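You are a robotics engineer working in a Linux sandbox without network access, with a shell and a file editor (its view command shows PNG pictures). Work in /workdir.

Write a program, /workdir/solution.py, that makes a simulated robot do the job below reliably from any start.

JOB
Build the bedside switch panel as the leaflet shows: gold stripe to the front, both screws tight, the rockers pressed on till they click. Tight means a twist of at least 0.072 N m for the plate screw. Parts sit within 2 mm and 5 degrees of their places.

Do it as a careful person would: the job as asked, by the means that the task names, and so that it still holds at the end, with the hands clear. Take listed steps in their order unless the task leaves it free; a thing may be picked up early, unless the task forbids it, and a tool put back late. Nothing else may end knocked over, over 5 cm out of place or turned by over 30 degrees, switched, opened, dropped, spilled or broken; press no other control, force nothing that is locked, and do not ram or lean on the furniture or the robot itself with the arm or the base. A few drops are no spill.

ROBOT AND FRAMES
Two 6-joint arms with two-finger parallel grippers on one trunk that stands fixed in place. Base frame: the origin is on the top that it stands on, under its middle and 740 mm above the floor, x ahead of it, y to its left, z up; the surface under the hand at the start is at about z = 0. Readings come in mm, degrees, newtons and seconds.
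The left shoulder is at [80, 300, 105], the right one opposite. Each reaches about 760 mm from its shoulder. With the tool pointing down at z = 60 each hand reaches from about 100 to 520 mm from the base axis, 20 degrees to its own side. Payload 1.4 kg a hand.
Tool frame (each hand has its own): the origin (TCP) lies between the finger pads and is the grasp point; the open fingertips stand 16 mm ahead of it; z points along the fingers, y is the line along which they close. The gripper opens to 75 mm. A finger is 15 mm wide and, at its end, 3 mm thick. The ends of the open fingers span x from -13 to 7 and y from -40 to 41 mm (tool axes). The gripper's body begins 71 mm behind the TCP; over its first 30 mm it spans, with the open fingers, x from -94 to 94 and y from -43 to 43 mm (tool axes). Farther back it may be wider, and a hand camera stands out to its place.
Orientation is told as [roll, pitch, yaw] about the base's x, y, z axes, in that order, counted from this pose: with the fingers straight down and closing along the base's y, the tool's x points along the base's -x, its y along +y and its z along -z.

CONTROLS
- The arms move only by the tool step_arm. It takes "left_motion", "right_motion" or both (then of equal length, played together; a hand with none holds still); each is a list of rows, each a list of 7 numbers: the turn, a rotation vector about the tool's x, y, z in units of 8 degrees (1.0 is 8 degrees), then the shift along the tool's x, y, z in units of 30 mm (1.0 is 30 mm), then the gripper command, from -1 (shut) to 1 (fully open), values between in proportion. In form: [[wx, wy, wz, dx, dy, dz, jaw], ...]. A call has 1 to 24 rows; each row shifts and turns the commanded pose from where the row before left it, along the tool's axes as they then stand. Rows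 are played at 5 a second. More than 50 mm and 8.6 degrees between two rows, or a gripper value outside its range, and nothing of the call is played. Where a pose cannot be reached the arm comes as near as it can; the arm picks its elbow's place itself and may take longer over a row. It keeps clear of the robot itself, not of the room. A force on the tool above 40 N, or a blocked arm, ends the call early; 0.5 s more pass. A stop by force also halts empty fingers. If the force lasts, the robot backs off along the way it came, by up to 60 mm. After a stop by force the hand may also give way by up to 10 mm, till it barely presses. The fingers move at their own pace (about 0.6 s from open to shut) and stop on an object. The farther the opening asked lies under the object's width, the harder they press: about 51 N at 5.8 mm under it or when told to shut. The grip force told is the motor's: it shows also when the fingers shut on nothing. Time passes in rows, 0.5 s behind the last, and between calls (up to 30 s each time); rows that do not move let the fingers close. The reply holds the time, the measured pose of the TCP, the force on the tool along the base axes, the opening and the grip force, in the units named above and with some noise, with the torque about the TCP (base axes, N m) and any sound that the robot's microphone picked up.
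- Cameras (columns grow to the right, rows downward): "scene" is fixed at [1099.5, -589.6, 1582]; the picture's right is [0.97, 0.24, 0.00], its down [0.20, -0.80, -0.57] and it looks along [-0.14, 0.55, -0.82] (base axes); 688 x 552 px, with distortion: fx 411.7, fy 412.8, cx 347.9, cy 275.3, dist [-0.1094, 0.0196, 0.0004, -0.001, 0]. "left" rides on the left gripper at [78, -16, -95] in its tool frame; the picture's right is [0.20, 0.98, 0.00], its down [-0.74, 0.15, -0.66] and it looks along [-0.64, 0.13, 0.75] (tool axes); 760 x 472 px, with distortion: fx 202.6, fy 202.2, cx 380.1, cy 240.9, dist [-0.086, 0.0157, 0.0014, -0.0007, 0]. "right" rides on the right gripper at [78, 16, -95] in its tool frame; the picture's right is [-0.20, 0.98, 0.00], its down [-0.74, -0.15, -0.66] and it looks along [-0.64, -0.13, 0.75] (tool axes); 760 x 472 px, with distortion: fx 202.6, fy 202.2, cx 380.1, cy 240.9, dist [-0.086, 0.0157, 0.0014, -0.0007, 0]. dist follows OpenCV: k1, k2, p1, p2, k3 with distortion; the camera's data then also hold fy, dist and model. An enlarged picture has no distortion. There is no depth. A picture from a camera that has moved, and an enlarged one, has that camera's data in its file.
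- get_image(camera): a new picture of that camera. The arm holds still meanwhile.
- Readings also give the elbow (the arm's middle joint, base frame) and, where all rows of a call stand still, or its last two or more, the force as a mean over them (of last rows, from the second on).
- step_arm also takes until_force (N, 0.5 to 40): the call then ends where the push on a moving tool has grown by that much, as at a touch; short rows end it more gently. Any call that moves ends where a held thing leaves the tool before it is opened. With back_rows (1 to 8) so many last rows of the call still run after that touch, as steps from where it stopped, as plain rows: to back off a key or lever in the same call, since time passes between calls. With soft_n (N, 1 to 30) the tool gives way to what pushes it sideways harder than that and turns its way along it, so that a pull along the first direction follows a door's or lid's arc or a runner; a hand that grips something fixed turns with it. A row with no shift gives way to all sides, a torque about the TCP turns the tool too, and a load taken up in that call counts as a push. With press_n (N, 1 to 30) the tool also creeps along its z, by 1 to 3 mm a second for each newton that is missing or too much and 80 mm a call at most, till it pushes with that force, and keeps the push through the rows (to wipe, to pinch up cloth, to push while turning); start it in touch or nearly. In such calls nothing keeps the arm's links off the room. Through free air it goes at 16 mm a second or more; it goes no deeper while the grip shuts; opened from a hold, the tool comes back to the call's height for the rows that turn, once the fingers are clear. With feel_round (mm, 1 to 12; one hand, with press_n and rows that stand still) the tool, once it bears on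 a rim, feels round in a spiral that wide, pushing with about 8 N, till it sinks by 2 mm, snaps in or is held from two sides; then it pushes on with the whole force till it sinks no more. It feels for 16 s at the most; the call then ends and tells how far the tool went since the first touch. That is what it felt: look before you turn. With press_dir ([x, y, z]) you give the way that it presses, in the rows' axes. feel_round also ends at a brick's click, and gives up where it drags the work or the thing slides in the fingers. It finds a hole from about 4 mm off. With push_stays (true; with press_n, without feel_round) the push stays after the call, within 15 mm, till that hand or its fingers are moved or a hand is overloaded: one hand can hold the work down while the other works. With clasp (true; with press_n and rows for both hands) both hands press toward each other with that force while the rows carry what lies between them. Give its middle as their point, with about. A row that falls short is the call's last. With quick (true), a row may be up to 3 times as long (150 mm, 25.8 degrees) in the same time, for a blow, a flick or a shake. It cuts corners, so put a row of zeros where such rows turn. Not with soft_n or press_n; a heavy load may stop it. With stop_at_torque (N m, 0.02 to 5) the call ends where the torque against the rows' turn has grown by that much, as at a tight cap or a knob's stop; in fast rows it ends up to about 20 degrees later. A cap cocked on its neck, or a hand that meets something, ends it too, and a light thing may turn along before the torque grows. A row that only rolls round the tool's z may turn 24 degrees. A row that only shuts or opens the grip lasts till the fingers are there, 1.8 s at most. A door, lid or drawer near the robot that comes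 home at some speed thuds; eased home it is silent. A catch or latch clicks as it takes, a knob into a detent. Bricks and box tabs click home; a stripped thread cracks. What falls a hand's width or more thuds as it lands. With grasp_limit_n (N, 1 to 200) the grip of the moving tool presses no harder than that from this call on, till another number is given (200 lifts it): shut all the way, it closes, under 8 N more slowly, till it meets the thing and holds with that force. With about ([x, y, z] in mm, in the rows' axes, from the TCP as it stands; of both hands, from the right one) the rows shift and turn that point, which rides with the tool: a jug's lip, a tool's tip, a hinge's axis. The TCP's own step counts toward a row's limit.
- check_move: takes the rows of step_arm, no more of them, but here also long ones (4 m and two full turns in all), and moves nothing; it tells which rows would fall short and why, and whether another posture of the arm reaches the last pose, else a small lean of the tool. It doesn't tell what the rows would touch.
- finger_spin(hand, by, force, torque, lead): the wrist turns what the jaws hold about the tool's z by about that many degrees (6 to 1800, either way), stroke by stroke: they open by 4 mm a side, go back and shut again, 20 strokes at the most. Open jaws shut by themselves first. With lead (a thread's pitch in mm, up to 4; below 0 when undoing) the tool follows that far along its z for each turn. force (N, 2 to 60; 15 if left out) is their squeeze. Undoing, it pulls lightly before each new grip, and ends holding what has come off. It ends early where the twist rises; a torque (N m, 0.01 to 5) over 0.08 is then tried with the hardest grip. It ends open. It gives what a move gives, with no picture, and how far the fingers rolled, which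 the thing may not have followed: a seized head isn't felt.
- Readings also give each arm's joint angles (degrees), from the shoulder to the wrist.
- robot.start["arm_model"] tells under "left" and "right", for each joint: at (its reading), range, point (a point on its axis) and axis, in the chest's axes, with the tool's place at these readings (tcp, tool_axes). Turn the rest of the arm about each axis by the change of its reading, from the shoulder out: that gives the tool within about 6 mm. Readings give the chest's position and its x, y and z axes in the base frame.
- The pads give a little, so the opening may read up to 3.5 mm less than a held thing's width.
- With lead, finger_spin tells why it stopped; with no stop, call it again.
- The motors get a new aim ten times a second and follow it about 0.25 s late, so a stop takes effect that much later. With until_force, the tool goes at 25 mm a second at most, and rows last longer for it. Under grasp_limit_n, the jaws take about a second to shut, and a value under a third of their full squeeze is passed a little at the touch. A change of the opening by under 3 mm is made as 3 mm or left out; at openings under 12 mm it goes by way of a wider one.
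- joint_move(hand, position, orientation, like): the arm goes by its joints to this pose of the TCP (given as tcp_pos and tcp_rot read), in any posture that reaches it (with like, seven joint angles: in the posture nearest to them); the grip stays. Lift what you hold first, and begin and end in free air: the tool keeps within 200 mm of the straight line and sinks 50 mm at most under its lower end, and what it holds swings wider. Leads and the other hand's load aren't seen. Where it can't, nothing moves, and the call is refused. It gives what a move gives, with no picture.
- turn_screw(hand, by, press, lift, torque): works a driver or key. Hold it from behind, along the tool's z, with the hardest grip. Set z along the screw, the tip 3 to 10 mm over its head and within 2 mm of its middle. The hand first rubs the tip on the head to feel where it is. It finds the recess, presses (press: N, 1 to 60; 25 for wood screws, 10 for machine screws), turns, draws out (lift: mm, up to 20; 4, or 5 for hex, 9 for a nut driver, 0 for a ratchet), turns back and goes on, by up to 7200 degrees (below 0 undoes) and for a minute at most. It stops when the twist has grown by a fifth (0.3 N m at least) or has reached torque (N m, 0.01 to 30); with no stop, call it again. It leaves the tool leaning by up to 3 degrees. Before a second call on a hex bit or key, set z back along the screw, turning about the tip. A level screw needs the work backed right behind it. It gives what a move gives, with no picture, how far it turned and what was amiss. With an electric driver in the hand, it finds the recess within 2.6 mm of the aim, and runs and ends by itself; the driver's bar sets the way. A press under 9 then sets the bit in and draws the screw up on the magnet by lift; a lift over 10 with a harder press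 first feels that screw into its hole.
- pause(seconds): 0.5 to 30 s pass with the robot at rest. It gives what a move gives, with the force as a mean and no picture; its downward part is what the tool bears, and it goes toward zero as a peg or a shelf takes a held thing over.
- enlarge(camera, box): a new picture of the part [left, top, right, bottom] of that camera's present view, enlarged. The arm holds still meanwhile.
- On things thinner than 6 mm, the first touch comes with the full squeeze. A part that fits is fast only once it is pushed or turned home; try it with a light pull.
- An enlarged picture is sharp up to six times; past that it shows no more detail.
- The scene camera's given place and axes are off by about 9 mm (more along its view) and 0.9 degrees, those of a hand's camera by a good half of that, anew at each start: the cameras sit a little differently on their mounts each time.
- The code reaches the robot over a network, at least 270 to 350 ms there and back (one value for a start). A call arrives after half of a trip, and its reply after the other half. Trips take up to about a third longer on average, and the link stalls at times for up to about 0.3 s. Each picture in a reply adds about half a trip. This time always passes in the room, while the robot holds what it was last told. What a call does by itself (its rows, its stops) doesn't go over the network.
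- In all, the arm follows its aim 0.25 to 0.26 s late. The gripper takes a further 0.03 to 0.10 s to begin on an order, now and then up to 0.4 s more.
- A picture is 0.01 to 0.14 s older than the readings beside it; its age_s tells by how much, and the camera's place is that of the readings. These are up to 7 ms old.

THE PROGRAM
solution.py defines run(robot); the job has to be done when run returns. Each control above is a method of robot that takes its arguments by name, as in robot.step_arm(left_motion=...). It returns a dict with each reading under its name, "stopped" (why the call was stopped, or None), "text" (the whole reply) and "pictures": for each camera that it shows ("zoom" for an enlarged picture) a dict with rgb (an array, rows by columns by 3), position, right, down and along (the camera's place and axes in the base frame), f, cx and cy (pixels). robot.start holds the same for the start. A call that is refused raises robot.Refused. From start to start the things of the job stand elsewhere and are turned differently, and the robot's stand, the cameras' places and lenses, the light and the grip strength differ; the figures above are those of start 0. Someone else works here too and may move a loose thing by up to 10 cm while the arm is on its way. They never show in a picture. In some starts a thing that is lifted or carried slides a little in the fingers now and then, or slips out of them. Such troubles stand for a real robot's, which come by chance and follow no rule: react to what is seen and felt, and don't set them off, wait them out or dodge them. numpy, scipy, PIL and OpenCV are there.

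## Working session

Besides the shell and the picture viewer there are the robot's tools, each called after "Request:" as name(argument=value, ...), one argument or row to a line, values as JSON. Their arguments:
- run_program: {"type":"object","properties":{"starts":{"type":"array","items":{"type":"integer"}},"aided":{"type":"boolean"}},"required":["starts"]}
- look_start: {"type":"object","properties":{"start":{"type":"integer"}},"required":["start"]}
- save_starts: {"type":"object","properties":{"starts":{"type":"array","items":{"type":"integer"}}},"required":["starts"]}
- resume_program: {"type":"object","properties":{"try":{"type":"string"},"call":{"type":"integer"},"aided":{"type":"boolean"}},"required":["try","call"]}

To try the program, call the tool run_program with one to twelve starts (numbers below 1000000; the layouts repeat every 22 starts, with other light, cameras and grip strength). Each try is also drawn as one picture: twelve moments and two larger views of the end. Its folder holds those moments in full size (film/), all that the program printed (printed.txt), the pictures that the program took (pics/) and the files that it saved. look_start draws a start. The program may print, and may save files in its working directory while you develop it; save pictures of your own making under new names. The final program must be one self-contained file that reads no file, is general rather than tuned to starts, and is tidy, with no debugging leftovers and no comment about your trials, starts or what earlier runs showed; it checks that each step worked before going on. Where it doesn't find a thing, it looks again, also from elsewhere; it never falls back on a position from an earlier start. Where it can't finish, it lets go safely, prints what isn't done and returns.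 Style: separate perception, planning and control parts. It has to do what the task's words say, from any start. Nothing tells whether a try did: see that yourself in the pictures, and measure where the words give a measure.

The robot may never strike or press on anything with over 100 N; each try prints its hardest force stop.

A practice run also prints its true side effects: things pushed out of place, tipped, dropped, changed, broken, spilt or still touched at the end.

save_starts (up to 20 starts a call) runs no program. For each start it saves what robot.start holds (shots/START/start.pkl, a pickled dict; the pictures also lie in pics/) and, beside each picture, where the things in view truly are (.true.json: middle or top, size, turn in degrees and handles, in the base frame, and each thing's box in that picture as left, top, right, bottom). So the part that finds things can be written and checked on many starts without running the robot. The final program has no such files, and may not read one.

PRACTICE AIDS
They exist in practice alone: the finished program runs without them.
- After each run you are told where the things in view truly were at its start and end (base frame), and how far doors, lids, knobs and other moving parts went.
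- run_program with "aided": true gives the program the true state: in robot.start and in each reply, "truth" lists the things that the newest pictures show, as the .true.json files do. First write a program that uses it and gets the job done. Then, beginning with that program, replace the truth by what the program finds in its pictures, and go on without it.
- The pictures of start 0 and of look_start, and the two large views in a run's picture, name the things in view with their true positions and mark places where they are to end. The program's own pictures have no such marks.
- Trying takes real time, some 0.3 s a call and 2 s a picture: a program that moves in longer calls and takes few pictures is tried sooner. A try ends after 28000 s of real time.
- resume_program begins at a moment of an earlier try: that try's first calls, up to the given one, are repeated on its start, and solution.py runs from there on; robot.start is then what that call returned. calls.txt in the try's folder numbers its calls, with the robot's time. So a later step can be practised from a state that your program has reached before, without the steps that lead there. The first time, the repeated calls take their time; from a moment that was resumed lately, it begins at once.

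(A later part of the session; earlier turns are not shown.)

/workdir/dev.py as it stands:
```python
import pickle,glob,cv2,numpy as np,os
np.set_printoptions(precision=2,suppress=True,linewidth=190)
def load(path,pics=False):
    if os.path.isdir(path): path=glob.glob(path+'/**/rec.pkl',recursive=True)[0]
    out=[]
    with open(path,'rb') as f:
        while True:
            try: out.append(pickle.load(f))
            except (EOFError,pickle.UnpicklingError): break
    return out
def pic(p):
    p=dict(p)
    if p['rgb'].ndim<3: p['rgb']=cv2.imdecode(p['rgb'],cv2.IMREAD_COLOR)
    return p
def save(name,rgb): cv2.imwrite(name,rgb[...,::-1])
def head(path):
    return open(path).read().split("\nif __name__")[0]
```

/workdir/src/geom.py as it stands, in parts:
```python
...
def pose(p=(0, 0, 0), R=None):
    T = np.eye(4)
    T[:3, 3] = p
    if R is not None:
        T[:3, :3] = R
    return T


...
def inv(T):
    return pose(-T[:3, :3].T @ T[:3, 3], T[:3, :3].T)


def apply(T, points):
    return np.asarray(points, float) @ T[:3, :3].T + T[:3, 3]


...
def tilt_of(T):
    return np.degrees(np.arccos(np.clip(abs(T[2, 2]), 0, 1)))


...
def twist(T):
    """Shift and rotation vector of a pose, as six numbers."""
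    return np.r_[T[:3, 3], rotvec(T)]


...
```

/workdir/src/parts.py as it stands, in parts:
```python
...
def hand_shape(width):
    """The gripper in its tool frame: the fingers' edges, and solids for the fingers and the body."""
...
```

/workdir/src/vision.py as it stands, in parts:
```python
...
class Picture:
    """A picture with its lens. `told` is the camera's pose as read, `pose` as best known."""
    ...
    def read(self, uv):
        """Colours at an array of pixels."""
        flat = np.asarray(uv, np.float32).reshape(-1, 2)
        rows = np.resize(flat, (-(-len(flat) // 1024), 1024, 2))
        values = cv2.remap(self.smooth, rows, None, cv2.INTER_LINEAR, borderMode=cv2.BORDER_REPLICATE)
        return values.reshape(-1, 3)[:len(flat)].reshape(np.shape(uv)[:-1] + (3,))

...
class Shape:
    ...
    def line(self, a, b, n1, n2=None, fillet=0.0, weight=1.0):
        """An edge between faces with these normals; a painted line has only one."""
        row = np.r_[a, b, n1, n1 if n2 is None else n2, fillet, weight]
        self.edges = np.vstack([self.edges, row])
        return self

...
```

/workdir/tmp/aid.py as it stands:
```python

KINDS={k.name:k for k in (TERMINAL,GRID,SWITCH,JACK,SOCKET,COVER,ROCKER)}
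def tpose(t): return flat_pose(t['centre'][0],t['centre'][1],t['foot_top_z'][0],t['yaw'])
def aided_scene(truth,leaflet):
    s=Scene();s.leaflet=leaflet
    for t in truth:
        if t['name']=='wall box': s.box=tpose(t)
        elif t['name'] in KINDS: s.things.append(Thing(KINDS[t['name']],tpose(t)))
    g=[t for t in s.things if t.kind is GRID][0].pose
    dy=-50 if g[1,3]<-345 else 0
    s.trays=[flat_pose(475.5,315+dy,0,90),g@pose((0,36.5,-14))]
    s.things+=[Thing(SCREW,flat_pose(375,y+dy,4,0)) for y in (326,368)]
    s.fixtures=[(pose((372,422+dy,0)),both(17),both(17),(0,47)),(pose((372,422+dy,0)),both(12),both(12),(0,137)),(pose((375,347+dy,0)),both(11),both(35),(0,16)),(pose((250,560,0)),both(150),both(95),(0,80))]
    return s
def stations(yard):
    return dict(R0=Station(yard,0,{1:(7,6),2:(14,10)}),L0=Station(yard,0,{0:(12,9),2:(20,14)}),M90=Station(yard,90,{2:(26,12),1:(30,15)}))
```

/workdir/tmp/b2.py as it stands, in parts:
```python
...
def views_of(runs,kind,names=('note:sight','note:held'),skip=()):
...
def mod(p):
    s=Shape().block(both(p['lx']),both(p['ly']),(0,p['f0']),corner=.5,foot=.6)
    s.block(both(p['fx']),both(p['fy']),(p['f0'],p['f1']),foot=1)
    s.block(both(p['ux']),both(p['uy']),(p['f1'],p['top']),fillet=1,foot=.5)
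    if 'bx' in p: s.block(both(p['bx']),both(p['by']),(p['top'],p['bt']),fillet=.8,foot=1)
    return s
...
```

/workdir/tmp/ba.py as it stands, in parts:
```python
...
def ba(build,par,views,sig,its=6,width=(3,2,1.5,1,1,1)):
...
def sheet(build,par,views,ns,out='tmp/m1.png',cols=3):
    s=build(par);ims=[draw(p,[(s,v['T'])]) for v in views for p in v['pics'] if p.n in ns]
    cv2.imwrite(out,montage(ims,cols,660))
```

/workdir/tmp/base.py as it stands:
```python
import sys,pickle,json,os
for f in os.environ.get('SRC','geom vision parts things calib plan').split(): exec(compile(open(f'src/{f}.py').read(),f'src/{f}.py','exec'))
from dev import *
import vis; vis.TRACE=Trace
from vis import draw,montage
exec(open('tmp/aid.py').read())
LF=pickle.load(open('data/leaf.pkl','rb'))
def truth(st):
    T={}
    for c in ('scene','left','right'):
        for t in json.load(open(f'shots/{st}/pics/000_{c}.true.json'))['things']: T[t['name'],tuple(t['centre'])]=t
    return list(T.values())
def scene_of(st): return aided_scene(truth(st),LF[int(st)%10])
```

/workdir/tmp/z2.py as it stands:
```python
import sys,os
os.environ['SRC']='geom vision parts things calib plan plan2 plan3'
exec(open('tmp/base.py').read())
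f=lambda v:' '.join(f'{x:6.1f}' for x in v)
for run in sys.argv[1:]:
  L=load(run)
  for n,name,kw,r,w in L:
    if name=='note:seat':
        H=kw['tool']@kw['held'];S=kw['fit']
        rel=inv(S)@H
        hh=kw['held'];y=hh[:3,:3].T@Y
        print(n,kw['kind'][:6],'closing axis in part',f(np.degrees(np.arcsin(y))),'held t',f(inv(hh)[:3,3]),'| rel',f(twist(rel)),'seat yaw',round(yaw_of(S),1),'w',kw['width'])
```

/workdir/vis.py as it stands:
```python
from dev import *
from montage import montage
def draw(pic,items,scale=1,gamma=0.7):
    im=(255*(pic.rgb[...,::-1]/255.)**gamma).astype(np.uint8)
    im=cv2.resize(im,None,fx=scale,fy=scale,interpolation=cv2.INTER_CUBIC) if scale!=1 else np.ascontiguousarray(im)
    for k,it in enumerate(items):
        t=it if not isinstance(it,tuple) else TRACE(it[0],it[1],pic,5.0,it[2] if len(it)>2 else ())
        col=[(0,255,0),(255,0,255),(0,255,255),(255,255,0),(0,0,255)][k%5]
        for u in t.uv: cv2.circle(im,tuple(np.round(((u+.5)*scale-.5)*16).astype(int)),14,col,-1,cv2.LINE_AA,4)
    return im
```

```bash
cd /workdir && ./py tmp/a1.py runs/022_start0 130 400 insert,choice,check | cut -c1-200; ./py tmp/a1.py runs/022_start0 130 400 land | awk '{printf "%s:%s%s%s ", $1,$4,$5,$6}' | tr -d '[]}'; echo; ./py tmp/z2.py runs/022_start0 | cut -c1-200 | grep -n teleph
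```

```text
159 insert 7.0 -1.3 -0.1 21.0 > 1.2 -0.2 15.9 > 2.1 1.5 8.5 > 1.8 1.3 7.1
162 check switch mod | 0.5 1.0 -0.8 -0.3 0.0 0.2 | sup 0.7 199
162 choice switch module 90.0 -5.0 [0. 0.] 6.0 (270, 25) [285. 330.  15.]
195 insert 7.0 -0.9 -0.7 21.4 > 0.1 -0.8 17.0 > 0.7 -0.2 16.2 > 0.7 -0.2 16.2
202 insert 6.5 -1.5 0.1 21.8 > -0.1 -1.5 16.9 > 1.7 0.0 10.9 > 1.7 -0.1 7.2
205 check switch mod | 1.2 0.0 -0.7 -0.1 0.1 0.0 | sup 0.72 158
205 choice switch module 90.0 -10.0 [0. 0.] 6.0 None False
224 insert 5.5 -1.6 -0.6 20.3 > 0.3 -1.6 15.4 > 1.3 -0.8 11.2 > 1.3 -0.8 11.2
232 insert 6.5 -0.3 -1.6 24.5 > 1.0 1.3 18.3 > 0.9 0.7 17.8 > 0.9 0.7 17.8
238 insert 6.0 0.1 1.1 21.9 > 1.6 0.8 17.4 > 1.8 -3.3 13.7 > 1.8 -3.3 13.7
248 insert 5.0 -1.4 2.2 21.9 > 1.6 -0.8 13.1 > 1.5 -1.1 13.3 > 1.5 -1.1 13.3
256 insert 5.5 -1.0 -0.5 21.5 > 0.5 -1.5 14.5 > 0.7 -0.2 12.4 > 0.7 -0.2 12.4
267 insert 5.5 -0.2 -1.4 23.5 > 0.4 -2.3 16.8 > 1.5 -1.0 10.9 > 2.3 -0.1 6.8
270 check switch mod | 1.4 0.3 0.3 0.0 0.1 0.0 | sup 0.72 170
270 choice telephone jack module 90.0 -10.0 [0. 0.] 6.0 (0, 0) [285. 330.   0.]
304 insert 7.5 0.9 -0.6 24.6 > 1.3 -2.5 17.2 > 1.2 -2.1 12.6 > 1.2 -2.1 12.6
312 insert 7.5 -1.4 -0.8 21.1 > 0.9 -2.1 14.7 > 1.5 -2.0 12.5 > 1.5 -2.0 12.5
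320 insert 7.0 -0.5 0.4 22.0 > 1.5 1.6 15.9 > 1.3 -4.1 14.2 > 1.3 -4.1 14.2
328 insert 7.0 -1.7 2.1 21.4 > 0.9 2.5 15.4 > 0.6 -3.5 14.2 > 0.6 -3.5 14.2
338 insert 8.0 -1.5 -0.3 20.7 > 1.3 -1.6 12.8 > 1.3 -2.4 12.4 > 1.3 -2.4 12.4
346 insert 8.0 -1.4 -0.8 19.1 > 1.1 -2.3 13.3 > 1.6 -2.1 12.1 > 1.6 -2.1 12.1
358 insert 7.0 -0.1 -0.2 24.8 > 1.3 2.1 15.5 > 1.5 -2.2 14.1 > 1.5 -2.2 14.1
366 insert 7.0 -1.4 1.2 21.3 > 1.1 1.5 15.7 > 1.0 -3.8 14.1 > 1.0 -3.8 14.1
133:2.0,-1.3,-2.8 135:-1.8,-1.1,-0.3 147:-0.1,0.3,0.9 154:0.9,-0.3,-0.0 166:0.9,-0.3,-2.2 168:1.3,0.2,1.2 180:1.2,1.0,1.3 182:-0.2,-0.0,0.8 189:1.9,0.5,-0.2 191:0.7,0.0,0.2 197:0.7,-1.1,-0.4 210:0.7,-1.0,-1.8 212:-0.3,-1.2,-1.0 220:0.1,0.4,0.4 226:1.0,0.3,2.1 228:-0.1,0.3,-1.8 234:-0.6,-0.3,-0.3 240:0.8,1.5,-0.3 242:0.5,0.6,2.7 244:0.4,1.0,-1.6 250:0.9,1.7,2.3 252:0.2,0.4,-0.5 258:1.1,0.1,3.5 260:-0.8,0.6,-3.0 262:-0.3,0.2,-2.1 274:-0.4,1.5,0.3 285:1.3,1.6,1.9 287:-0.5,0.1,0.5 294:0.1,0.2,-2.4 296:1.2,0.2,4.2 298:-1.0,0.7,-3.2 300:-1.2,0.5,-2.9 306:0.0,0.9,4.7 308:0.8,0.5,0.1 314:-0.6,-1.4,-1.3 316:-0.1,-0.1,-0.3 322:-0.4,-0.0,4.0 324:0.7,-0.6,-0.1 330:-0.1,1.4,4.7 332:0.4,0.8,4.1 334:0.9,-0.1,1.1 340:0.8,0.8,3.9 342:0.7,0.6,2.1 348:0.9,-2.1,2.4 350:-1.2,-0.6,-2.4 352:0.8,0.4,2.9 354:-0.1,0.9,-3.6 360:0.5,0.7,3.0 362:0.7,0.2,0.3 
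13:292 teleph closing axis in part  -89.4    0.3   -0.5 held t   -0.0   -1.5   35.9 | rel   -0.4   -2.7   36.3   -4.0   -6.4   -0.2 seat yaw -2.1 w 23.4
14:301 teleph closing axis in part  -89.8    0.2   -0.1 held t    0.0   -1.3   35.8 | rel    0.9   -0.6   24.6   -2.4   -6.4   -0.2 seat yaw -2.2 w 23.4
15:309 teleph closing axis in part  -89.4    0.6   -0.0 held t   -0.0   -1.3   35.7 | rel   -1.4   -0.8   21.1   -3.2   -5.4    0.2 seat yaw -2.2 w 23.4
16:317 teleph closing axis in part  -89.7    0.2   -0.3 held t    0.0   -1.5   35.8 | rel   -0.5    0.4   22.0    2.3   -5.4   -0.0 seat yaw -2.3 w 23.4
17:325 teleph closing axis in part  -89.1    0.7   -0.6 held t   -0.1   -1.5   35.9 | rel   -1.7    2.1   21.4    3.3   -4.9    1.0 seat yaw -2.5 w 23.4
18:335 teleph closing axis in part  -88.9    0.8   -0.7 held t   -0.2   -1.2   35.6 | rel   -1.5   -0.3   20.7   -2.2   -5.3   -0.1 seat yaw -2.3 w 23.4
19:343 teleph closing axis in part  -89.0    0.9   -0.5 held t   -0.1   -1.2   35.7 | rel   -1.4   -0.8   19.1   -2.9   -5.7    0.1 seat yaw -2.4 w 23.4
20:355 teleph closing axis in part  -89.4    0.2   -0.5 held t   -0.0   -1.5   36.0 | rel   -0.1   -0.2   24.8    2.5   -5.9   -0.6 seat yaw -2.3 w 23.4
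21:363 teleph closing axis in part  -89.4    0.4   -0.4 held t   -0.0   -1.4   36.0 | rel   -1.4    1.2   21.3    3.2   -5.4    0.5 seat yaw -2.5 w 23.4
```

```bash
cd /workdir && cat > tmp/z4.py <<'E'
import sys,os
os.environ['SRC']='geom vision parts things calib plan plan2 plan3'
exec(open('tmp/base.py').read())
f=lambda v:' '.join(f'{x:6.1f}' for x in v)
L=load(sys.argv[1]);last=None
for n,name,kw,r,w in L:
    if r.get('truth'): last=r['truth']
    if name=='note:seat' and n>int(sys.argv[2]):
        H=kw['tool']@kw['held'];S=kw['fit']
        c=[t for t in last if t['name']==kw['kind']];c=max(c,key=lambda t:t['centre'][2]);g=[t for t in last if t['name']=='grid frame'][0]
        hh=15.25 if 'switch' in kw['kind'] else 13.15
        print(n,kw['kind'][:4],'est mid-grid',f(apply(H,(0,0,hh))-apply(S@inv(kw['seat']),(0,0,42.3))),'true',f(np.array(c['centre'])-g['centre']),'| est mid',f(apply(H,(0,0,hh))),'true',c['centre'],c['foot_top_z'],c['yaw'])
print(c)
E
./py tmp/z4.py runs/022_start0 130 | cut -c1-330
```

```text
152 swit est mid-grid  -39.8    3.9   35.4 true  -40.0    3.0   35.0 | est mid  406.4  107.8   77.5 true [408.0, 108.0, 78.0] [60.0, 96.0] -1.0
155 swit est mid-grid  -40.3    2.4   23.0 true  -40.0    2.0   23.0 | est mid  405.6  106.5   65.0 true [408.0, 107.0, 66.0] [48.0, 84.0] -2.0
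187 swit est mid-grid  -17.7    2.4   39.0 true  -18.0    2.0   39.0 | est mid  428.3  107.6   81.3 true [430.0, 108.0, 82.0] [64.0, 99.0] -2.0
192 swit est mid-grid  -14.9    1.0   23.6 true  -15.0    1.0   24.0 | est mid  430.7  106.1   65.4 true [433.0, 107.0, 67.0] [49.0, 85.0] -2.0
198 swit est mid-grid  -15.4    1.7   23.9 true  -15.0    1.0   24.0 | est mid  430.5  107.2   65.7 true [433.0, 107.0, 67.0] [49.0, 85.0] -2.0
218 swit est mid-grid   11.6   -0.2   32.2 true   12.0    0.0   32.0 | est mid  456.8  105.4   73.9 true [460.0, 106.0, 75.0] [57.0, 93.0] -2.0
221 swit est mid-grid    9.6    0.2   22.3 true   10.0    0.0   23.0 | est mid  455.3  106.0   64.7 true [458.0, 106.0, 66.0] [48.0, 83.0] -2.0
229 swit est mid-grid   10.8   -0.4   26.5 true   11.0    0.0   26.0 | est mid  456.5  105.3   68.7 true [459.0, 106.0, 69.0] [51.0, 86.0] -2.0
235 swit est mid-grid   11.0    0.2   24.0 true   11.0    1.0   23.0 | est mid  456.4  105.4   65.9 true [459.0, 107.0, 66.0] [46.0, 85.0] -2.0
245 swit est mid-grid    9.6    0.8   23.9 true   10.0    1.0   24.0 | est mid  454.9  105.2   65.5 true [458.0, 106.0, 67.0] [47.0, 86.0] -3.0
253 swit est mid-grid   10.0    0.0   23.6 true   10.0    0.0   23.0 | est mid  455.4  104.6   65.6 true [458.0, 105.0, 66.0] [49.0, 84.0] -2.0
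263 swit est mid-grid   10.8   -0.7   25.4 true   11.0    0.0   26.0 | est mid  455.9  104.6   67.5 true [459.0, 106.0, 69.0] [51.0, 86.0] -2.0
292 tele est mid-grid   35.9   -3.2   35.9 true   36.0   -2.0   35.0 | est mid  482.2  102.9   78.9 true [484.0, 104.0, 78.0] [63.0, 93.0] -2.0
301 tele est mid-grid   37.1   -1.3   24.2 true   37.0    0.0   23.0 | est mid  483.1  105.0   66.9 true [485.0, 106.0, 66.0] [51.0, 81.0] -2.0
309 tele est mid-grid   35.0   -1.3   20.8 true   35.0    0.0   20.0 | est mid  480.8  104.9   63.6 true [483.0, 106.0, 63.0] [48.0, 78.0] -1.0
317 tele est mid-grid   35.8   -1.4   21.9 true   36.0    0.0   21.0 | est mid  481.3  104.7   64.2 true [484.0, 106.0, 64.0] [47.0, 81.0] -2.0
325 tele est mid-grid   34.7   -0.1   21.4 true   35.0    2.0   20.0 | est mid  480.4  105.2   63.7 true [483.0, 107.0, 63.0] [45.0, 81.0] -2.0
335 tele est mid-grid   34.7   -1.2   20.7 true   35.0    0.0   19.0 | est mid  480.6  104.3   63.2 true [483.0, 106.0, 62.0] [47.0, 77.0] -2.0
343 tele est mid-grid   34.8   -1.6   19.0 true   35.0   -1.0   18.0 | est mid  480.8  104.3   61.6 true [483.0, 105.0, 61.0] [46.0, 76.0] -2.0
355 tele est mid-grid   36.1   -2.2   24.6 true   36.0   -1.0   24.0 | est mid  481.8  103.7   67.2 true [484.0, 105.0, 67.0] [50.0, 84.0] -2.0
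363 tele est mid-grid   34.8   -1.0   21.3 true   35.0    1.0   20.0 | est mid  480.6  104.5   63.4 true [483.0, 106.0, 63.0] [46.0, 81.0] -2.0
{'name': 'telephone jack module', 'centre': [483.0, 106.0, 63.0], 'size': [24.0, 56.0, 26.0], 'yaw': -2.0, 'tilt': 9, 'foot_top_z': [46.0, 81.0]}
```

```bash
cd /workdir && sed -i "s/print(n,kw\['kind'\]\[:4\].*/print(n,kw['kind'][:4],'est roll,pitch',f(twist(inv(S)@H)[3:5]),'tilt',round(tilt_of(H),1),'true',c.get('tilt'),c['size'])/" tmp/z4.py && ./py tmp/z4.py runs/022_start0 130 | cut -c1-100; cat tmp/b2.py; cat src/vision.py
```

```text
152 swit est roll,pitch   -3.1   -6.1 tilt 6.7 true 7 [24.0, 56.0, 30.0]
155 swit est roll,pitch   -3.9   -5.6 tilt 6.8 true 7 [24.0, 56.0, 30.0]
187 swit est roll,pitch   -3.1   -5.7 tilt 6.4 true 7 [24.0, 56.0, 30.0]
192 swit est roll,pitch   -3.3   -6.0 tilt 6.9 true 7 [24.0, 56.0, 30.0]
198 swit est roll,pitch   -2.9   -5.8 tilt 6.6 true 7 [24.0, 56.0, 30.0]
218 swit est roll,pitch   -3.1   -6.1 tilt 6.4 true 7 [24.0, 56.0, 30.0]
221 swit est roll,pitch   -3.2   -5.5 tilt 6.3 true 7 [24.0, 56.0, 30.0]
229 swit est roll,pitch   -4.7   -6.0 tilt 7.7 true 7 [24.0, 56.0, 30.0]
235 swit est roll,pitch    3.2   -6.0 tilt 6.4 true 9 [24.0, 56.0, 30.0]
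245 swit est roll,pitch    4.3   -5.5 tilt 6.8 true 9 [24.0, 56.0, 30.0]
253 swit est roll,pitch   -3.2   -5.6 tilt 6.5 true 8 [24.0, 56.0, 30.0]
263 swit est roll,pitch   -3.0   -6.9 tilt 7.2 true 8 [24.0, 56.0, 30.0]
292 tele est roll,pitch   -4.0   -6.4 tilt 7.1 true 7 [24.0, 56.0, 26.0]
301 tele est roll,pitch   -2.4   -6.4 tilt 6.6 true 7 [24.0, 56.0, 26.0]
309 tele est roll,pitch   -3.2   -5.4 tilt 6.2 true 6 [24.0, 56.0, 26.0]
317 tele est roll,pitch    2.3   -5.4 tilt 5.6 true 8 [24.0, 56.0, 26.0]
325 tele est roll,pitch    3.3   -4.9 tilt 6.0 true 9 [24.0, 56.0, 26.0]
335 tele est roll,pitch   -2.2   -5.3 tilt 5.8 true 7 [24.0, 56.0, 26.0]
343 tele est roll,pitch   -2.9   -5.7 tilt 6.3 true 7 [24.0, 56.0, 26.0]
355 tele est roll,pitch    2.5   -5.9 tilt 6.1 true 9 [24.0, 56.0, 26.0]
363 tele est roll,pitch    3.2   -5.4 tilt 6.3 true 9 [24.0, 56.0, 26.0]
{'name': 'telephone jack module', 'centre': [483.0, 106.0, 63.0], 'size': [24.0, 56.0, 26.0], 'yaw':
import sys,os
os.environ['SRC']='geom vision parts things calib plan plan2 plan3'
from dev import head;exec(head('tmp/base.py'))
src=open('tmp/ba.py').read();exec(src[src.index('def ba('):src.index('def init(')])
def views_of(runs,kind,names=('note:sight','note:held'),skip=()):
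    V=[]
    for run in runs:
        L=load(run);P={x[0]:x for x in L if x[3].get('pictures')}
        for m,name,kw,r,_ in L:
            if name in names and kw['kind']==kind and kw['support']>.4 and m not in skip:
                p=Picture(pic(list(P[m][3]['pictures'].values())[0]));p.pose=kw['camera'];p.hidden_by=[(hand_shape(max(kw['width'],0)),kw['tool'])];p.n=m
                V.append(dict(pics=[p],T=kw['fit']))
    return V
def mod(p):
    s=Shape().block(both(p['lx']),both(p['ly']),(0,p['f0']),corner=.5,foot=.6)
    s.block(both(p['fx']),both(p['fy']),(p['f0'],p['f1']),foot=1)
    s.block(both(p['ux']),both(p['uy']),(p['f1'],p['top']),fillet=1,foot=.5)
    if 'bx' in p: s.block(both(p['bx']),both(p['by']),(p['top'],p['bt']),fillet=.8,foot=1)
    return s
def sheet(build,par,views,ns,cols=2,w=750):
    s=build(par);ims=[draw(p,[(s,v['T'])],gamma=.55) for v in views for p in v['pics'] if p.n in ns]
    cv2.imwrite('tmp/m1.png',montage(ims,cols,w))
if __name__=='__main__':
    V=views_of(['runs/015_start0'],'switch module',skip=(108,126))
    for v in V: v['T']=shifted(v['T'],1.5*Z)
    par=dict(lx=11,ly=20,f0=15.5,f1=17.5,fx=12.2,fy=28,ux=12.2,uy=23.5,top=26.5,bx=5,by=8,bt=30.5)
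    par=ba(mod,par,V,dict(fy=.1,top=.1,bt=.2),10,(12,10,8,6,4,3,2,1.5,1,1))
    sheet(mod,par,V,(94,100,113,123))


# ======================================================================================
# Perception: pictures, edge models and fitting
# ======================================================================================


class Picture:
    """A picture with its lens. `told` is the camera's pose as read, `pose` as best known."""

    def __init__(self, data):
        self.rgb = np.ascontiguousarray(data["rgb"])
        self.size = np.array(self.rgb.shape[1::-1])
        self.focal = np.array([data["f"], data.get("fy", data["f"])], float)
        self.centre = np.array([data["cx"], data["cy"]], float)
        self.dist = np.array(data.get("dist", np.zeros(5)), float)
        u, _, vt = np.linalg.svd(np.array([data["right"], data["down"], data["along"]], float).T)
        self.told = pose(data["position"], u @ vt)
        self.pose = self.told
        self.hidden_by = []
        self.smooth = cv2.GaussianBlur(self.rgb.astype(np.float32), (0, 0), 0.7)
        self._maps = {}

    def project(self, points):
        """Pixels of base-frame points; far outside the picture for points behind the lens."""
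        c = (np.asarray(points, float) - self.pose[:3, 3]) @ self.pose[:3, :3]
        depth = np.maximum(c[..., 2], 1e-3)
        x, y = c[..., 0] / depth, c[..., 1] / depth
        if self.dist.any():
            k1, k2, p1, p2, _ = self.dist
            r2 = np.minimum(x * x + y * y, 12.0)
            gain = 1 + r2 * (k1 + k2 * r2)
            x, y = x * gain + 2 * p1 * x * y + p2 * (r2 + 2 * x * x), y * gain + p1 * (r2 + 2 * y * y) + 2 * p2 * x * y
        return np.clip(np.stack([x, y], -1) * self.focal + self.centre, -2e4, 2e4)

    def rays(self, uv):
        """Base-frame directions through these pixels."""
        K = np.array([[self.focal[0], 0, self.centre[0]], [0, self.focal[1], self.centre[1]], [0, 0, 1]])
        stop = (cv2.TERM_CRITERIA_COUNT, 30, 0)
        xy = cv2.undistortPointsIter(np.asarray(uv, float).reshape(-1, 1, 2), K, self.dist, None, None, stop)[:, 0]
        return unit(np.c_[xy, np.ones(len(xy))] @ self.pose[:3, :3].T)

    def on_level(self, uv, z):
        d = self.rays(uv)
        return self.pose[:3, 3] + d * ((z - self.pose[2, 3]) / np.minimum(d[:, 2:], -1e-3))

    def inside(self, uv, rim=3):
        return ((uv >= rim) & (uv <= self.size - 1 - rim)).all(-1)

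    def read(self, uv):
        """Colours at an array of pixels."""
        flat = np.asarray(uv, np.float32).reshape(-1, 2)
        rows = np.resize(flat, (-(-len(flat) // 1024), 1024, 2))
        values = cv2.remap(self.smooth, rows, None, cv2.INTER_LINEAR, borderMode=cv2.BORDER_REPLICATE)
        return values.reshape(-1, 3)[:len(flat)].reshape(np.shape(uv)[:-1] + (3,))

    def open_view(self, points):
        """Which points lie in the part of a hand camera's whole view that the hand leaves free."""
        uv = self.project(points)
        return self.inside(uv, 8) & (uv[:, 1] < 215 + np.maximum(np.abs(uv[:, 0] - self.centre[0]) - 150, 0))

    def clear(self, points, others=()):
        """Which points lie in the picture with nothing known in front of them."""
        ok = self.inside(self.project(points))
        for shape, T in list(self.hidden_by) + list(others):
            back = inv(T)
            ok[ok] = ~shape.hides(apply(back, points[ok]), apply(back, self.pose[:3, 3]))
        return ok

    def edge_maps(self, spread):
        """Edge strength (0 to 1) for each of 12 directions, widened by `spread` pixels."""
        if spread not in self._maps:
            shrink = max(1, spread // 2)
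            img = cv2.resize(self.smooth, None, fx=1 / shrink, fy=1 / shrink, interpolation=cv2.INTER_AREA)
            gx, gy = (cv2.Sobel(img, cv2.CV_32F, i, 1 - i, scale=0.125) for i in (1, 0))
            xx, xy, yy = (cv2.blur(dot(a, b), (3, 3)) for a, b in ((gx, gx), (gx, gy), (gy, gy)))
            level = cv2.blur(img.mean(2), (5, 5)) + 25.0
            reach = max(1, round(spread / shrink))
            maps = []
            for a in np.arange(12) * np.pi / 12:
                c, s = np.cos(a), np.sin(a)
                across = np.sqrt(np.maximum(c * c * xx + 2 * c * s * xy + s * s * yy, 0))
                along = np.sqrt(np.maximum(s * s * xx - 2 * c * s * xy + c * c * yy, 0))
                g = (np.maximum(across - 1.8 * along, 0) / level).astype(np.float32)
                g = cv2.dilate(g / (g + 0.06), np.ones((2 * reach - 1,) * 2, np.uint8))
                maps.append(np.pad(cv2.GaussianBlur(g, (0, 0), 0.6 * reach), 1))
            self._maps[spread] = shrink, np.array(maps)
        return self._maps[spread]


class Shape:
    """A thing's edges and the convex solids that hide what lies behind them."""

    def __init__(self):
        self.edges = np.zeros((0, 14))
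        self.solids = []
        self.corners = np.zeros((0, 3))

    def line(self, a, b, n1, n2=None, fillet=0.0, weight=1.0):
        """An edge between faces with these normals; a painted line has only one."""
        row = np.r_[a, b, n1, n1 if n2 is None else n2, fillet, weight]
        self.edges = np.vstack([self.edges, row])
        return self

    def solid(self, points):
        points = np.asarray(points, float)
        planes = np.unique(ConvexHull(points).equations.round(5), axis=0)
        self.solids.append(planes)
        self.corners = np.vstack([self.corners, points])
        return self

    def cuboid(self, xs, ys, zs):
        return self.solid([[x, y, z] for x in xs for y in ys for z in zs])

    def rim(self, xs, ys, z, face=Z, out=1, fillet=0.0, weight=1.0, gap=0.5):
        """A level rectangle of edges: out is 1 round a block, -1 round an opening, 0 for paint."""
        for side, y in zip((-1, 1), ys):
            self.line((xs[0] + gap, y, z), (xs[1] - gap, y, z), face, side * out * Y if out else None, fillet, weight)
        for side, x in zip((-1, 1), xs):
            self.line((x, ys[0] + gap, z), (x, ys[1] - gap, z), face, side * out * X if out else None, fillet, weight)
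        return self

    def block(self, xs, ys, zs, fillet=0.0, corner=None, weight=1.0, foot=0.3, filled=True):
        corner = fillet if corner is None else corner
        self.rim(xs, ys, zs[1], Z, 1, fillet, weight, corner + 0.5)
        if foot:
            self.rim(xs, ys, zs[0], -Z, 1, 0.0, weight * foot, corner + 0.5)
        if zs[1] - zs[0] > 2 * fillet + 3:
            for i, x in zip((-1, 1), xs):
                for j, y in zip((-1, 1), ys):
                    self.line((x, y, zs[0] + 0.5), (x, y, zs[1] - fillet - 0.5), i * X, j * Y, corner, weight)
        return self.cuboid(xs, ys, zs) if filled else self

    def circle(self, centre, radius, face=Z, out=0, fillet=0.0, weight=1.0, count=16):
        for a in np.arange(count) * 2 * np.pi / count:
            radial, along = np.array([np.cos(a), np.sin(a), 0]), np.array([-np.sin(a), np.cos(a), 0])
            middle, half = centre + radius * radial, along * radius * np.pi / count * 0.7
            self.line(middle - half, middle + half, face, out * radial if out else None, fillet, weight)
        return self

    def rod(self, x, y, zs, radius, weight=1.0):
        """An upright cylinder, seen by its two outlines."""
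        for a, b in (zs, zs[::-1]):
            self.line((x, y, a), (x, y, b), np.zeros(3), None, radius, weight)
        ring = [(x + radius * np.cos(a), y + radius * np.sin(a)) for a in np.arange(8) * np.pi / 4]
        return self.solid([(*p, z) for p in ring for z in zs])

    def add(self, other, T=np.eye(4), weight=1.0):
        """Join another shape, standing at pose T in this one's frame."""
        e, R = other.edges, T[:3, :3]
        if weight:
            moved = np.c_[apply(T, e[:, 0:3]), apply(T, e[:, 3:6]), e[:, 6:9] @ R.T, e[:, 9:12] @ R.T,
                          e[:, 12], e[:, 13] * weight]
            self.edges = np.vstack([self.edges, moved])
        for planes in other.solids:
            normals = planes[:, :3] @ R.T
            self.solids.append(np.c_[normals, planes[:, 3] - normals @ T[:3, 3]])
        self.corners = np.vstack([self.corners, apply(T, other.corners)])
        return self

    def hides(self, points, eye, slack=0.12):
        """Whether the way from each point to the eye leads through a solid."""
        hidden = np.zeros(len(points), bool)
        for planes in self.solids:
            start = points @ planes[:, :3].T + planes[:, 3] + slack
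            rate = (eye - points) @ planes[:, :3].T
            t = -start / np.where(np.abs(rate) < 1e-9, 1e-9, rate)
            enter = np.where(rate < 0, t, 0).max(1, initial=0)
            leave = np.where(rate >= 0, t, 1).min(1, initial=1)
            hidden |= enter < leave
        return hidden

    def outline(self, index, fraction, eye):
        """Points, directions and weights of edge samples as they show from the eye."""
        e = self.edges[index]
        n1, n2, fillet = e[:, 6:9], e[:, 9:12], e[:, 12:13]
        along = unit(e[:, 3:6] - e[:, 0:3])
        points = e[:, 0:3] + fraction[:, None] * (e[:, 3:6] - e[:, 0:3])
        view = unit(eye - points)
        f1, f2 = dot(n1, view), dot(n2, view)
        is_rod, is_paint = ~n1.any(1), dot(n1, n2) > 0.99
        crease = (np.minimum(f1, f2) > 0) & ~is_paint
        sideways = unit(np.cross(along, view))
        sideways *= np.where(is_rod | (dot(sideways, n1 + n2) > 0), 1, -1)[:, None]
        bulge = np.where(crease[:, None], unit(n1 + n2), sideways)
        points = points + fillet * (bulge - (n1 + n2))
        weight = e[:, 13] * (is_rod | (np.maximum(f1, f2) > 0.08)) * np.where(crease & (fillet[:, 0] > 0.4), 0.25, 1)
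        return points, along, weight, points + fillet * (n1 + n2 + is_rod[:, None] * 0.1 * bulge) * 0.6

    def samples(self, T, pic, step, others=()):
        """Edge samples about `step` pixels apart that the picture shows of this shape at pose T."""
        a, b = self.edges[:, 0:3], self.edges[:, 3:6]
        distance = np.linalg.norm(apply(T, (a + b) / 2) - pic.pose[:3, 3], axis=1)
        length = np.linalg.norm(b - a, axis=1) * pic.focal[0] / np.maximum(distance, 60)
        count = np.clip(np.round(length / step), 1, 200).astype(int)
        index = np.repeat(np.arange(len(a)), count)
        fraction = (np.arange(len(index)) - np.repeat(np.cumsum(count) - count, count) + 0.5) / count[index]
        eye = apply(inv(T), pic.pose[:3, 3])
        _, _, weight, outer = self.outline(index, fraction, eye)
        ok = weight > 0
        ok[ok] = pic.clear(apply(T, outer[ok]), others)
        ok[ok] = ~self.hides(outer[ok], eye)
        return index[ok], fraction[ok], np.minimum(length / step, 1)[index[ok]]


class Trace:
    """The visible edge samples of a shape in one picture."""

    def __init__(self, shape, T, pic, step=6.0, others=()):
        self.pic = pic
        self.index, self.fraction, share = shape.samples(T, pic, step, others)
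        local, along, weight, _ = shape.outline(self.index, self.fraction, apply(inv(T), pic.pose[:3, 3]))
        self.points, self.weight = apply(T, local), weight * share
        self.uv = pic.project(self.points)
        self.slope = np.stack([pic.project(self.points + 0.1 * a) - self.uv for a in np.eye(3)], -1) * 10
        tangent = unit(np.einsum("nij,nj->ni", self.slope, along @ T[:3, :3].T))
        self.normal = np.c_[-tangent[:, 1], tangent[:, 0]]

    def motion(self, centre):
        """Pixel motion (n x 2 x 6) for shifts in mm and turns in degrees about the centre."""
        turn = np.cross((self.points - centre)[:, None, :], self.slope) * np.pi / 180
        return np.concatenate([self.slope, turn], 2)

    def peaks(self, reach, keep=4):
        """Offsets along the normals, and strengths from 0 to 1, of the picture's edges near each sample."""
        steps = np.arange(-reach - 2, reach + 3)
        line = self.uv[:, None] + steps[:, None] * self.normal[:, None]
        tangent = np.c_[self.normal[:, 1], -self.normal[:, 0]][:, None]
        colours = sum(self.pic.read(line + t * tangent) for t in (-2, -1, 0, 1, 2)) / 5
        slope = np.linalg.norm(colours[:, 2:] - colours[:, :-2], axis=2) / 2
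        level = ndimage.uniform_filter1d(colours.mean(2), 5, axis=1)[:, 2:-2] + 25.0
        before, here, after = slope[:, :-2], slope[:, 1:-1], slope[:, 2:]
        strength = np.maximum(here - 0.8, 0) / level * ((here > before) & (here >= after))
        strength *= self.pic.inside(line[:, 2:-2], 1)
        offset = steps[2:-2] + 0.5 * (before - after) / np.minimum(before - 2 * here + after, -1e-6)
        best = np.argsort(-strength, axis=1)[:, :keep]
        strength = np.take_along_axis(strength, best, 1)
        return np.take_along_axis(offset, best, 1), strength / (strength + 0.05)


class Fit:
    """A fitted pose, its covariance (shift, then turn, base axes) and the share of edges that were found."""

    def __init__(self, T, covariance, support, amount):
        self.pose, self.covariance, self.support, self.amount = T, covariance, support, amount


def nudged(T, v):
    """T shifted, and turned about its own origin, along the base axes."""
    return pose(T[:3, 3] + v[:3], from_rotvec(v[3:]) @ T[:3, :3])


def difference(T, T0):
    return np.r_[T[:3, 3] - T0[:3, 3], rotvec(T[:3, :3] @ T0[:3, :3].T)]


def refine(shape, T, pics, sigma, others=(), prior=None, reach=0.0):
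    """Pull a shape's pose onto the edges, from up to `reach` mm off. sigma says how far it may lie from the prior."""
    prior = T if prior is None else prior
    sigma = np.asarray(sigma, float)
    stiffness = np.diag(sigma ** -2.0) if sigma.ndim == 1 else np.linalg.inv(sigma)
    normal, support, amount = stiffness, 0.0, 0.0
    scale = max(pic.focal[0] / max(np.linalg.norm(T[:3, 3] - pic.pose[:3, 3]), 120) for pic in pics)
    finest = max(1.0, 0.17 * scale)
    for width in np.geomspace(max(4 * finest, 0.6 * reach * scale), finest, 3):
        traces = [t for t in (Trace(shape, T, p, 6.0, others) for p in pics) if len(t.uv)]
        if not traces:
            break
        offsets, strengths = map(np.vstack, zip(*(t.peaks(int(2.5 * width) + 1) for t in traces)))
        J = np.vstack([np.einsum("ni,nij->nj", t.normal, t.motion(T[:3, 3])) for t in traces])
        weight = np.concatenate([t.weight for t in traces])
        away, v = difference(T, prior), np.zeros(6)
        for w in np.linspace(width, 0.65 * width, 6):
            misfit = offsets - (J @ v)[:, None]
            belief = strengths * np.exp(-0.5 * (misfit / w) ** 2)
            belief /= belief.sum(1, keepdims=True) + 0.3
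            trust = weight * belief.sum(1) / (3.0 * w * w)
            target = (belief * offsets).sum(1) / (belief.sum(1) + 1e-9)
            normal = J.T @ (J * trust[:, None]) + stiffness
            v = np.linalg.solve(normal, J.T @ (trust * target) - stiffness @ away)
        T = nudged(T, v)
        hit = (strengths * np.exp(-0.5 * ((offsets - (J @ v)[:, None]) / (1.2 * finest)) ** 2)).max(1)
        support, amount = weight @ hit / weight.sum(), weight.sum()
    return Fit(T, np.linalg.inv(normal), support, amount)


def lattice(**ranges):
    """All combinations of offsets; each of x, y, z, roll, pitch, yaw is given as (reach, step)."""
    axes = []
    for name in ("x", "y", "z", "roll", "pitch", "yaw"):
        reach, step = ranges.get(name, (0, 1))
        n = int(np.ceil(reach / step - 1e-6))
        axes.append(np.arange(-n, n + 1) * step)
    return np.stack(np.meshgrid(*axes, indexing="ij"), -1).reshape(-1, 6)


def score_offsets(shape, T, pics, offsets, blur, others=(), most=260):
    """How well the shape's edges meet the pictures' edges, for each small offset from T; blur in mm."""
    total, amount = np.zeros(len(offsets)), 1e-6
    for pic in pics:
        trace = Trace(shape, T, pic, 8.0, others)
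        if len(trace.uv) < 4:
            continue
        pick = np.linspace(0, len(trace.uv) - 1, min(most, len(trace.uv))).astype(int)
        scale = np.median(np.linalg.norm(trace.slope, axis=(1, 2))) / np.sqrt(2)
        shrink, maps = pic.edge_maps(int(np.clip(round(blur * scale), 1, 10)))
        motion = (trace.motion(T[:3, 3])[pick] / shrink).astype(np.float32)
        uv = ((trace.uv[pick] + 0.5) / shrink + 1).astype(np.float32)
        turn = np.round(np.arctan2(trace.normal[pick, 1], trace.normal[pick, 0]) * 12 / np.pi).astype(int) % 12
        weight = trace.weight[pick] * len(trace.uv) / len(pick)
        for i in range(0, len(offsets), 4000):
            chunk = offsets[i:i + 4000].astype(np.float32)
            u = np.clip(uv[:, 0] + chunk @ motion[:, 0].T, 0, maps.shape[2] - 1).astype(int)
            v = np.clip(uv[:, 1] + chunk @ motion[:, 1].T, 0, maps.shape[1] - 1).astype(int)
            total[i:i + 4000] += maps[turn, v, u] @ weight
        amount += weight.sum()
    return total / amount


def best_apart(offsets, scores, count, apart):
    """Indices of the best-scoring offsets that lie at least `apart` (six numbers) from one another."""
    scores, chosen = scores.copy(), []
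    while len(chosen) < count and np.isfinite(scores.max()):
        chosen.append(int(scores.argmax()))
        scores[(np.abs(offsets - offsets[chosen[-1]]) <= apart).all(1)] = -np.inf
    return chosen


def locate(shape, T, pics, offsets, blur, sigma, others=(), tries=3):
    """Search the offsets round T, refine the best few and return the best fit."""
    scores = score_offsets(shape, T, pics, offsets, blur, others)
    apart = np.r_[[1.6 * blur] * 3, [4.0] * 3]
    fits = [refine(shape, nudged(T, offsets[i]), pics, sigma, others, T, blur)
            for i in best_apart(offsets, scores, tries, apart)]
    return max(fits, key=lambda fit: fit.support)
```

```bash
cd /workdir && sed -n '/def ba(/,/def init(/p' tmp/ba.py | head -50; cat > tmp/b5.py <<'E'
from dev import head;exec(head('tmp/b2.py'))
def jack(p):
    s=mod(p);a,b,c,d,e=p['mx'],p['m0'],p['m1'],p['nx'],p['m2']
    mouth=[(-a,b),(a,b),(a,c),(d,c),(d,e),(-d,e),(-d,c),(-a,c)]
    for u,v in zip(mouth,mouth[1:]+mouth[:1]): s.line((*u,p['top']+p['dz']),(*v,p['top']+p['dz']),Z)
    return s
V=views_of(['runs/021_start0','runs/022_start0','runs/017_start0'],'telephone jack module')
V=[v for v in V if v['pics'][0].n in(211,216,223,228,232,272,278,283,290,80,86,93,98,102)];print(len(V),[v['pics'][0].n for v in V])
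par=dict(lx=10.9,ly=19.8,f0=15.6,f1=17.6,fx=12.2,fy=28,ux=12.2,uy=23.6,top=26.3,mx=6,m0=4.5,m1=-4.4,nx=3,m2=-6.8,dz=.1)
T0=[v['T'].copy() for v in V]
par=ba(jack,par,V,dict(fy=.05,top=.1,dz=.2),8,(6,4,3,2,1.5,1,1,1))
for v,T in zip(V,T0): print(v['pics'][0].n,twist(inv(T)@v['T']).round(1),round(tilt_of(v['T']),1))
sheet(jack,par,V,(216,223,228,232))
E
./py tmp/b5.py 2>&1 | tail -22 | cut -c1-250
```

```text
def ba(build,par,views,sig,its=6,width=(3,2,1.5,1,1,1)):
    par=dict(par);p0=dict(par);names=list(par)
    for it in range(its):
        s=build(par);pert=[build(dict(par,**{n:par[n]+.02})) for n in names]
        K=len(names);N=K+6*len(views);H=np.zeros((N,N));g=np.zeros(N);w=width[min(it,len(width)-1)]
        for i,n in enumerate(names):
            k=sig.get(n,1.5)**-2;H[i,i]+=k;g[i]-=k*(par[n]-p0[n])
        for vi,v in enumerate(views):
            T=v['T'];idx=np.r_[:K,K+6*vi+np.arange(6)]
            H[idx[K:],idx[K:]]+=0.01
            if 'T0' in v: k=np.array(v['sd'])**-2.;H[idx[K:],idx[K:]]+=k;g[idx[K:]]-=k*difference(T,v['T0'])
            for p in v['pics']:
                t=Trace(s,T,p,4.0)
                if len(t.uv)<3: continue
                eye=apply(inv(T),p.pose[:3,3])
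                Jn=np.einsum('ni,nij->nj',t.normal,t.motion(T[:3,3]))
                Jp=np.stack([dot(Jn[:,:3],apply(T,q.outline(t.index,t.fraction,eye)[0])-t.points)/.02 if len(q.edges)==len(s.edges) else 0*t.weight for q in pert],1)
                off,st=t.peaks(int(2.5*w)+1)
                b=st*np.exp(-.5*(off/w)**2);b/=b.sum(1,keepdims=True)+.3
                tr=t.weight*b.sum(1)/(3*w*w);tg=(b*off).sum(1)/(b.sum(1)+1e-9)
                J=np.c_[Jp,Jn];H[np.ix_(idx,idx)]+=J.T@(J*tr[:,None]);g[idx]+=J.T@(tr*tg)
        d=np.linalg.solve(H,g)*1.4;sd=np.sqrt(np.diag(np.linalg.inv(H)))
        for i,n in enumerate(names): par[n]+=d[i]
        for vi,v in enumerate(views): v['T']=nudged(v['T'],d[K+6*vi:K+6*vi+6])
    print(' '.join(f'{n}={par[n]:.2f}({sd[i]:.2f})' for i,n in enumerate(names)))
    return par
def init(build,par,T,gs,big=True):
12 [211, 216, 223, 228, 232, 272, 283, 290, 80, 86, 98, 102]
lx=9.37(0.06) ly=20.22(0.04) f0=17.13(0.08) f1=17.12(0.08) fx=12.11(0.03) fy=28.02(0.05) ux=12.11(0.03) uy=23.48(0.04) top=26.23(0.08) mx=6.11(0.02) m0=4.80(0.03) m1=-4.11(0.03) nx=3.05(0.03) m2=-6.46(0.03) dz=0.09(0.03)
211 [-1.1  0.1  0.4  0.7  2.5  0.4] 3.0
216 [-0.   0.5  0.3  1.5 -0.8  1. ] 2.7
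223 [ 0.3 -1.1  1.4 -1.2 -0.6 -0. ] 2.0
228 [-0.3  0.2 -0.1  0.6  0.6  0.3] 2.0
232 [ 0.   0.7 -0.7  0.8 -0.3  0.1] 4.5
272 [-1.2  0.1  0.6  0.8  2.5  0.5] 3.0
283 [-0.1 -1.1  0.4 -2.   0.2  0.2] 2.3
290 [ 0.   0.1  0.1  0.6 -0.1  0.1] 1.7
80 [-1.2  0.1  0.6  0.8  2.5  0.5] 3.0
86 [ 0.   0.5  0.3  1.6 -0.9  1.1] 2.6
98 [ 0.1  0.4 -0.2  0.8 -0.3  0. ] 1.6
102 [ 0.1  1.1 -0.9  1.3 -0.4  0.1] 1.7
```

```bash
cd /workdir && cat > tmp/b5.py <<'E'
from dev import head;exec(head('tmp/b2.py'))
def jack(p):
    s=mod(p);a,b,c,d,e=p['mx'],p['m0'],p['m1'],p['nx'],p['m2']
    mouth=[(-a,b),(a,b),(a,c),(d,c),(d,e),(-d,e),(-d,c),(-a,c)]
    for u,v in zip(mouth,mouth[1:]+mouth[:1]): s.line((*u,p['top']+p['dz']),(*v,p['top']+p['dz']),Z)
    return s
def views(runs,kind):
    V=[];seen=set()
    for run in runs:
        L=load(run);P={x[0]:x for x in L if x[3].get('pictures')};prev=None
        for m,name,kw,r,_ in L:
            if name in('note:sight','note:held','note:check') and kw['kind']==kind and kw['support']>.4 and (name!='note:held' or prev=='note:sight'):
                p=Picture(pic(list(P[m][3]['pictures'].values())[0]));p.pose=kw['camera'];p.hidden_by=[(hand_shape(max(kw['width'],0)),kw['tool'])];p.n=m;p.name=name[5:]
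                if name!='note:check': V.append(dict(pics=[p],T=pose(kw['fit'][:3,3],kw['fit'][:3,:3]),T0=kw['guess'],sd=[9,9,9,.25,.25,9] if name=='note:sight' else [9,9,9,.6,.6,9]))
            if name in('note:sight','note:held'): prev=name
    return V
if __name__=='__main__':
  for kind,build,extra in (('telephone jack module',jack,dict(mx=6,m0=4.5,m1=-4.4,nx=3,m2=-6.8,dz=.1)),('switch module',mod,dict(bx=5,by=7.5,bt=30.5))):
    V=views(['runs/021_start0','runs/022_start0','runs/017_start0'],kind)
    par=dict(lx=10.9,ly=19.8,f0=15.6,f1=17.6,fx=12.2,fy=28,ux=12.2,uy=23.6,top=26.3,**extra)
    par=ba(build,par,V,dict(fy=.05,top=.1,dz=.2,lx=.1,f0=.3),8,(6,4,3,2,1.5,1,1,1))
    print(np.array([[v['pics'][0].n,*twist(inv(v['T0'])@v['T'])] for v in V]).round(1))
    if build is jack: sheet(jack,par,V,(216,223,228,290))
E
./py tmp/b5.py 2>&1 | cut -c1-250
```

```text
lx=10.48(0.05) ly=20.31(0.04) f0=17.24(0.08) f1=17.34(0.08) fx=12.37(0.03) fy=28.13(0.05) ux=12.09(0.02) uy=23.66(0.04) top=25.79(0.08) mx=6.04(0.02) m0=4.88(0.03) m1=-4.02(0.03) nx=3.02(0.03) m2=-6.37(0.03) dz=0.57(0.04)
[[211.   -0.    0.1  -1.    0.1   0.3  -0.3]
 [216.   -1.1   0.4   0.3   0.3   0.2   0.5]
 [223.   -1.4  -5.6   0.8  -0.1   0.2   2.3]
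 [228.    0.    0.6   0.8  -0.3   0.1   0.4]
 [272.   -0.4   0.3  -1.2   0.2   0.3  -0.3]
 [277.    0.1   0.6   0.2   1.    0.6   0.8]
 [283.   -1.3  -1.4   0.8  -0.2   0.2   0.9]
 [290.   -0.2   0.6   0.   -0.3   0.4   0.1]
 [ 80.   -0.6   0.6  -1.1   0.3   0.3  -0.3]
 [ 86.    0.4   1.9   0.1   1.2  -0.3   0.5]
 [ 92.   -1.8  -4.6   1.   -0.2   0.2   1.4]
 [ 98.   -1.9   0.3   1.1  -0.7   0.8   0.8]]
lx=11.06(0.04) ly=19.06(0.12) f0=15.80(0.10) f1=17.69(0.10) fx=12.21(0.03) fy=28.04(0.05) ux=12.34(0.03) uy=23.40(0.04) top=26.05(0.09) bx=5.05(0.02) by=7.56(0.03) bt=30.25(0.10)
[[131.   -0.7  -2.   -1.    0.2  -0.1  -0.6]
 [136.   -0.1   0.4  -0.1  -0.2   0.1  -0.4]
 [143.   -2.3   0.6  -1.3  -0.1   0.1   0. ]
 [148.   -0.1  -0.1   0.2   0.    0.1   0.2]
 [161.   -0.4  -1.5  -0.3   0.   -0.1  -0.8]
 [166.    0.1  -0.    1.   -0.4  -0.3   0. ]
 [173.   -2.1   0.6   0.   -0.1   0.1   0.2]
 [178.    0.   -0.7   0.9  -0.1   0.3   0.1]
 [192.   -2.4   2.3   0.9   0.1  -0.1   0.1]
 [197.   -0.1  -1.7  -0.6   0.3   0.3   0.4]
 [131.   -0.5  -2.   -0.9   0.2  -0.1  -0.6]
 [138.   -0.    0.4   0.4  -0.1  -0.   -0.1]
 [145.   -2.2   0.3  -0.9  -0.1   0.1  -0.1]
 [150.   -0.1   0.1   0.1  -0.1   0.3  -0.2]
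 [164.   -0.7  -1.6  -0.1   0.   -0.1  -0.7]
 [171.    0.1   0.2   0.3  -0.5  -0.1  -0.1]
 [178.   -2.2   1.   -0.2  -0.1   0.   -0.1]
 [185.    0.2  -0.3  -0.   -0.3   0.    0.2]
 [208.   -2.5   2.6   0.6   0.1  -0.    0.2]
 [215.   -0.1  -0.7  -0.8   0.2   0.3  -0.2]
 [  2.   -0.6  -1.7  -0.7   0.2  -0.1  -0.6]
 [  8.    0.2   0.7  -0.1  -0.2   1.7  -0.6]
 [ 15.   -2.6   0.1  -1.2  -0.1   0.1  -0.1]
 [ 21.   -0.3  -0.9   0.9  -0.3   0.4   0.1]
 [ 31.   -0.6  -1.7  -0.2   0.1  -0.2  -0.8]
 [ 37.   -0.5  -0.6   5.1  -0.8  -0.3  -0.3]
 [ 44.   -2.    1.5  -1.1  -0.1   0.   -0.4]
 [ 50.   -0.9  -0.3   1.2  -0.3  -0.2  -0.1]
 [ 63.   -2.2   2.4   0.8   0.1  -0.1   0. ]
 [ 69.   -0.   -0.6  -0.7   0.4   0.4  -0. ]]
```

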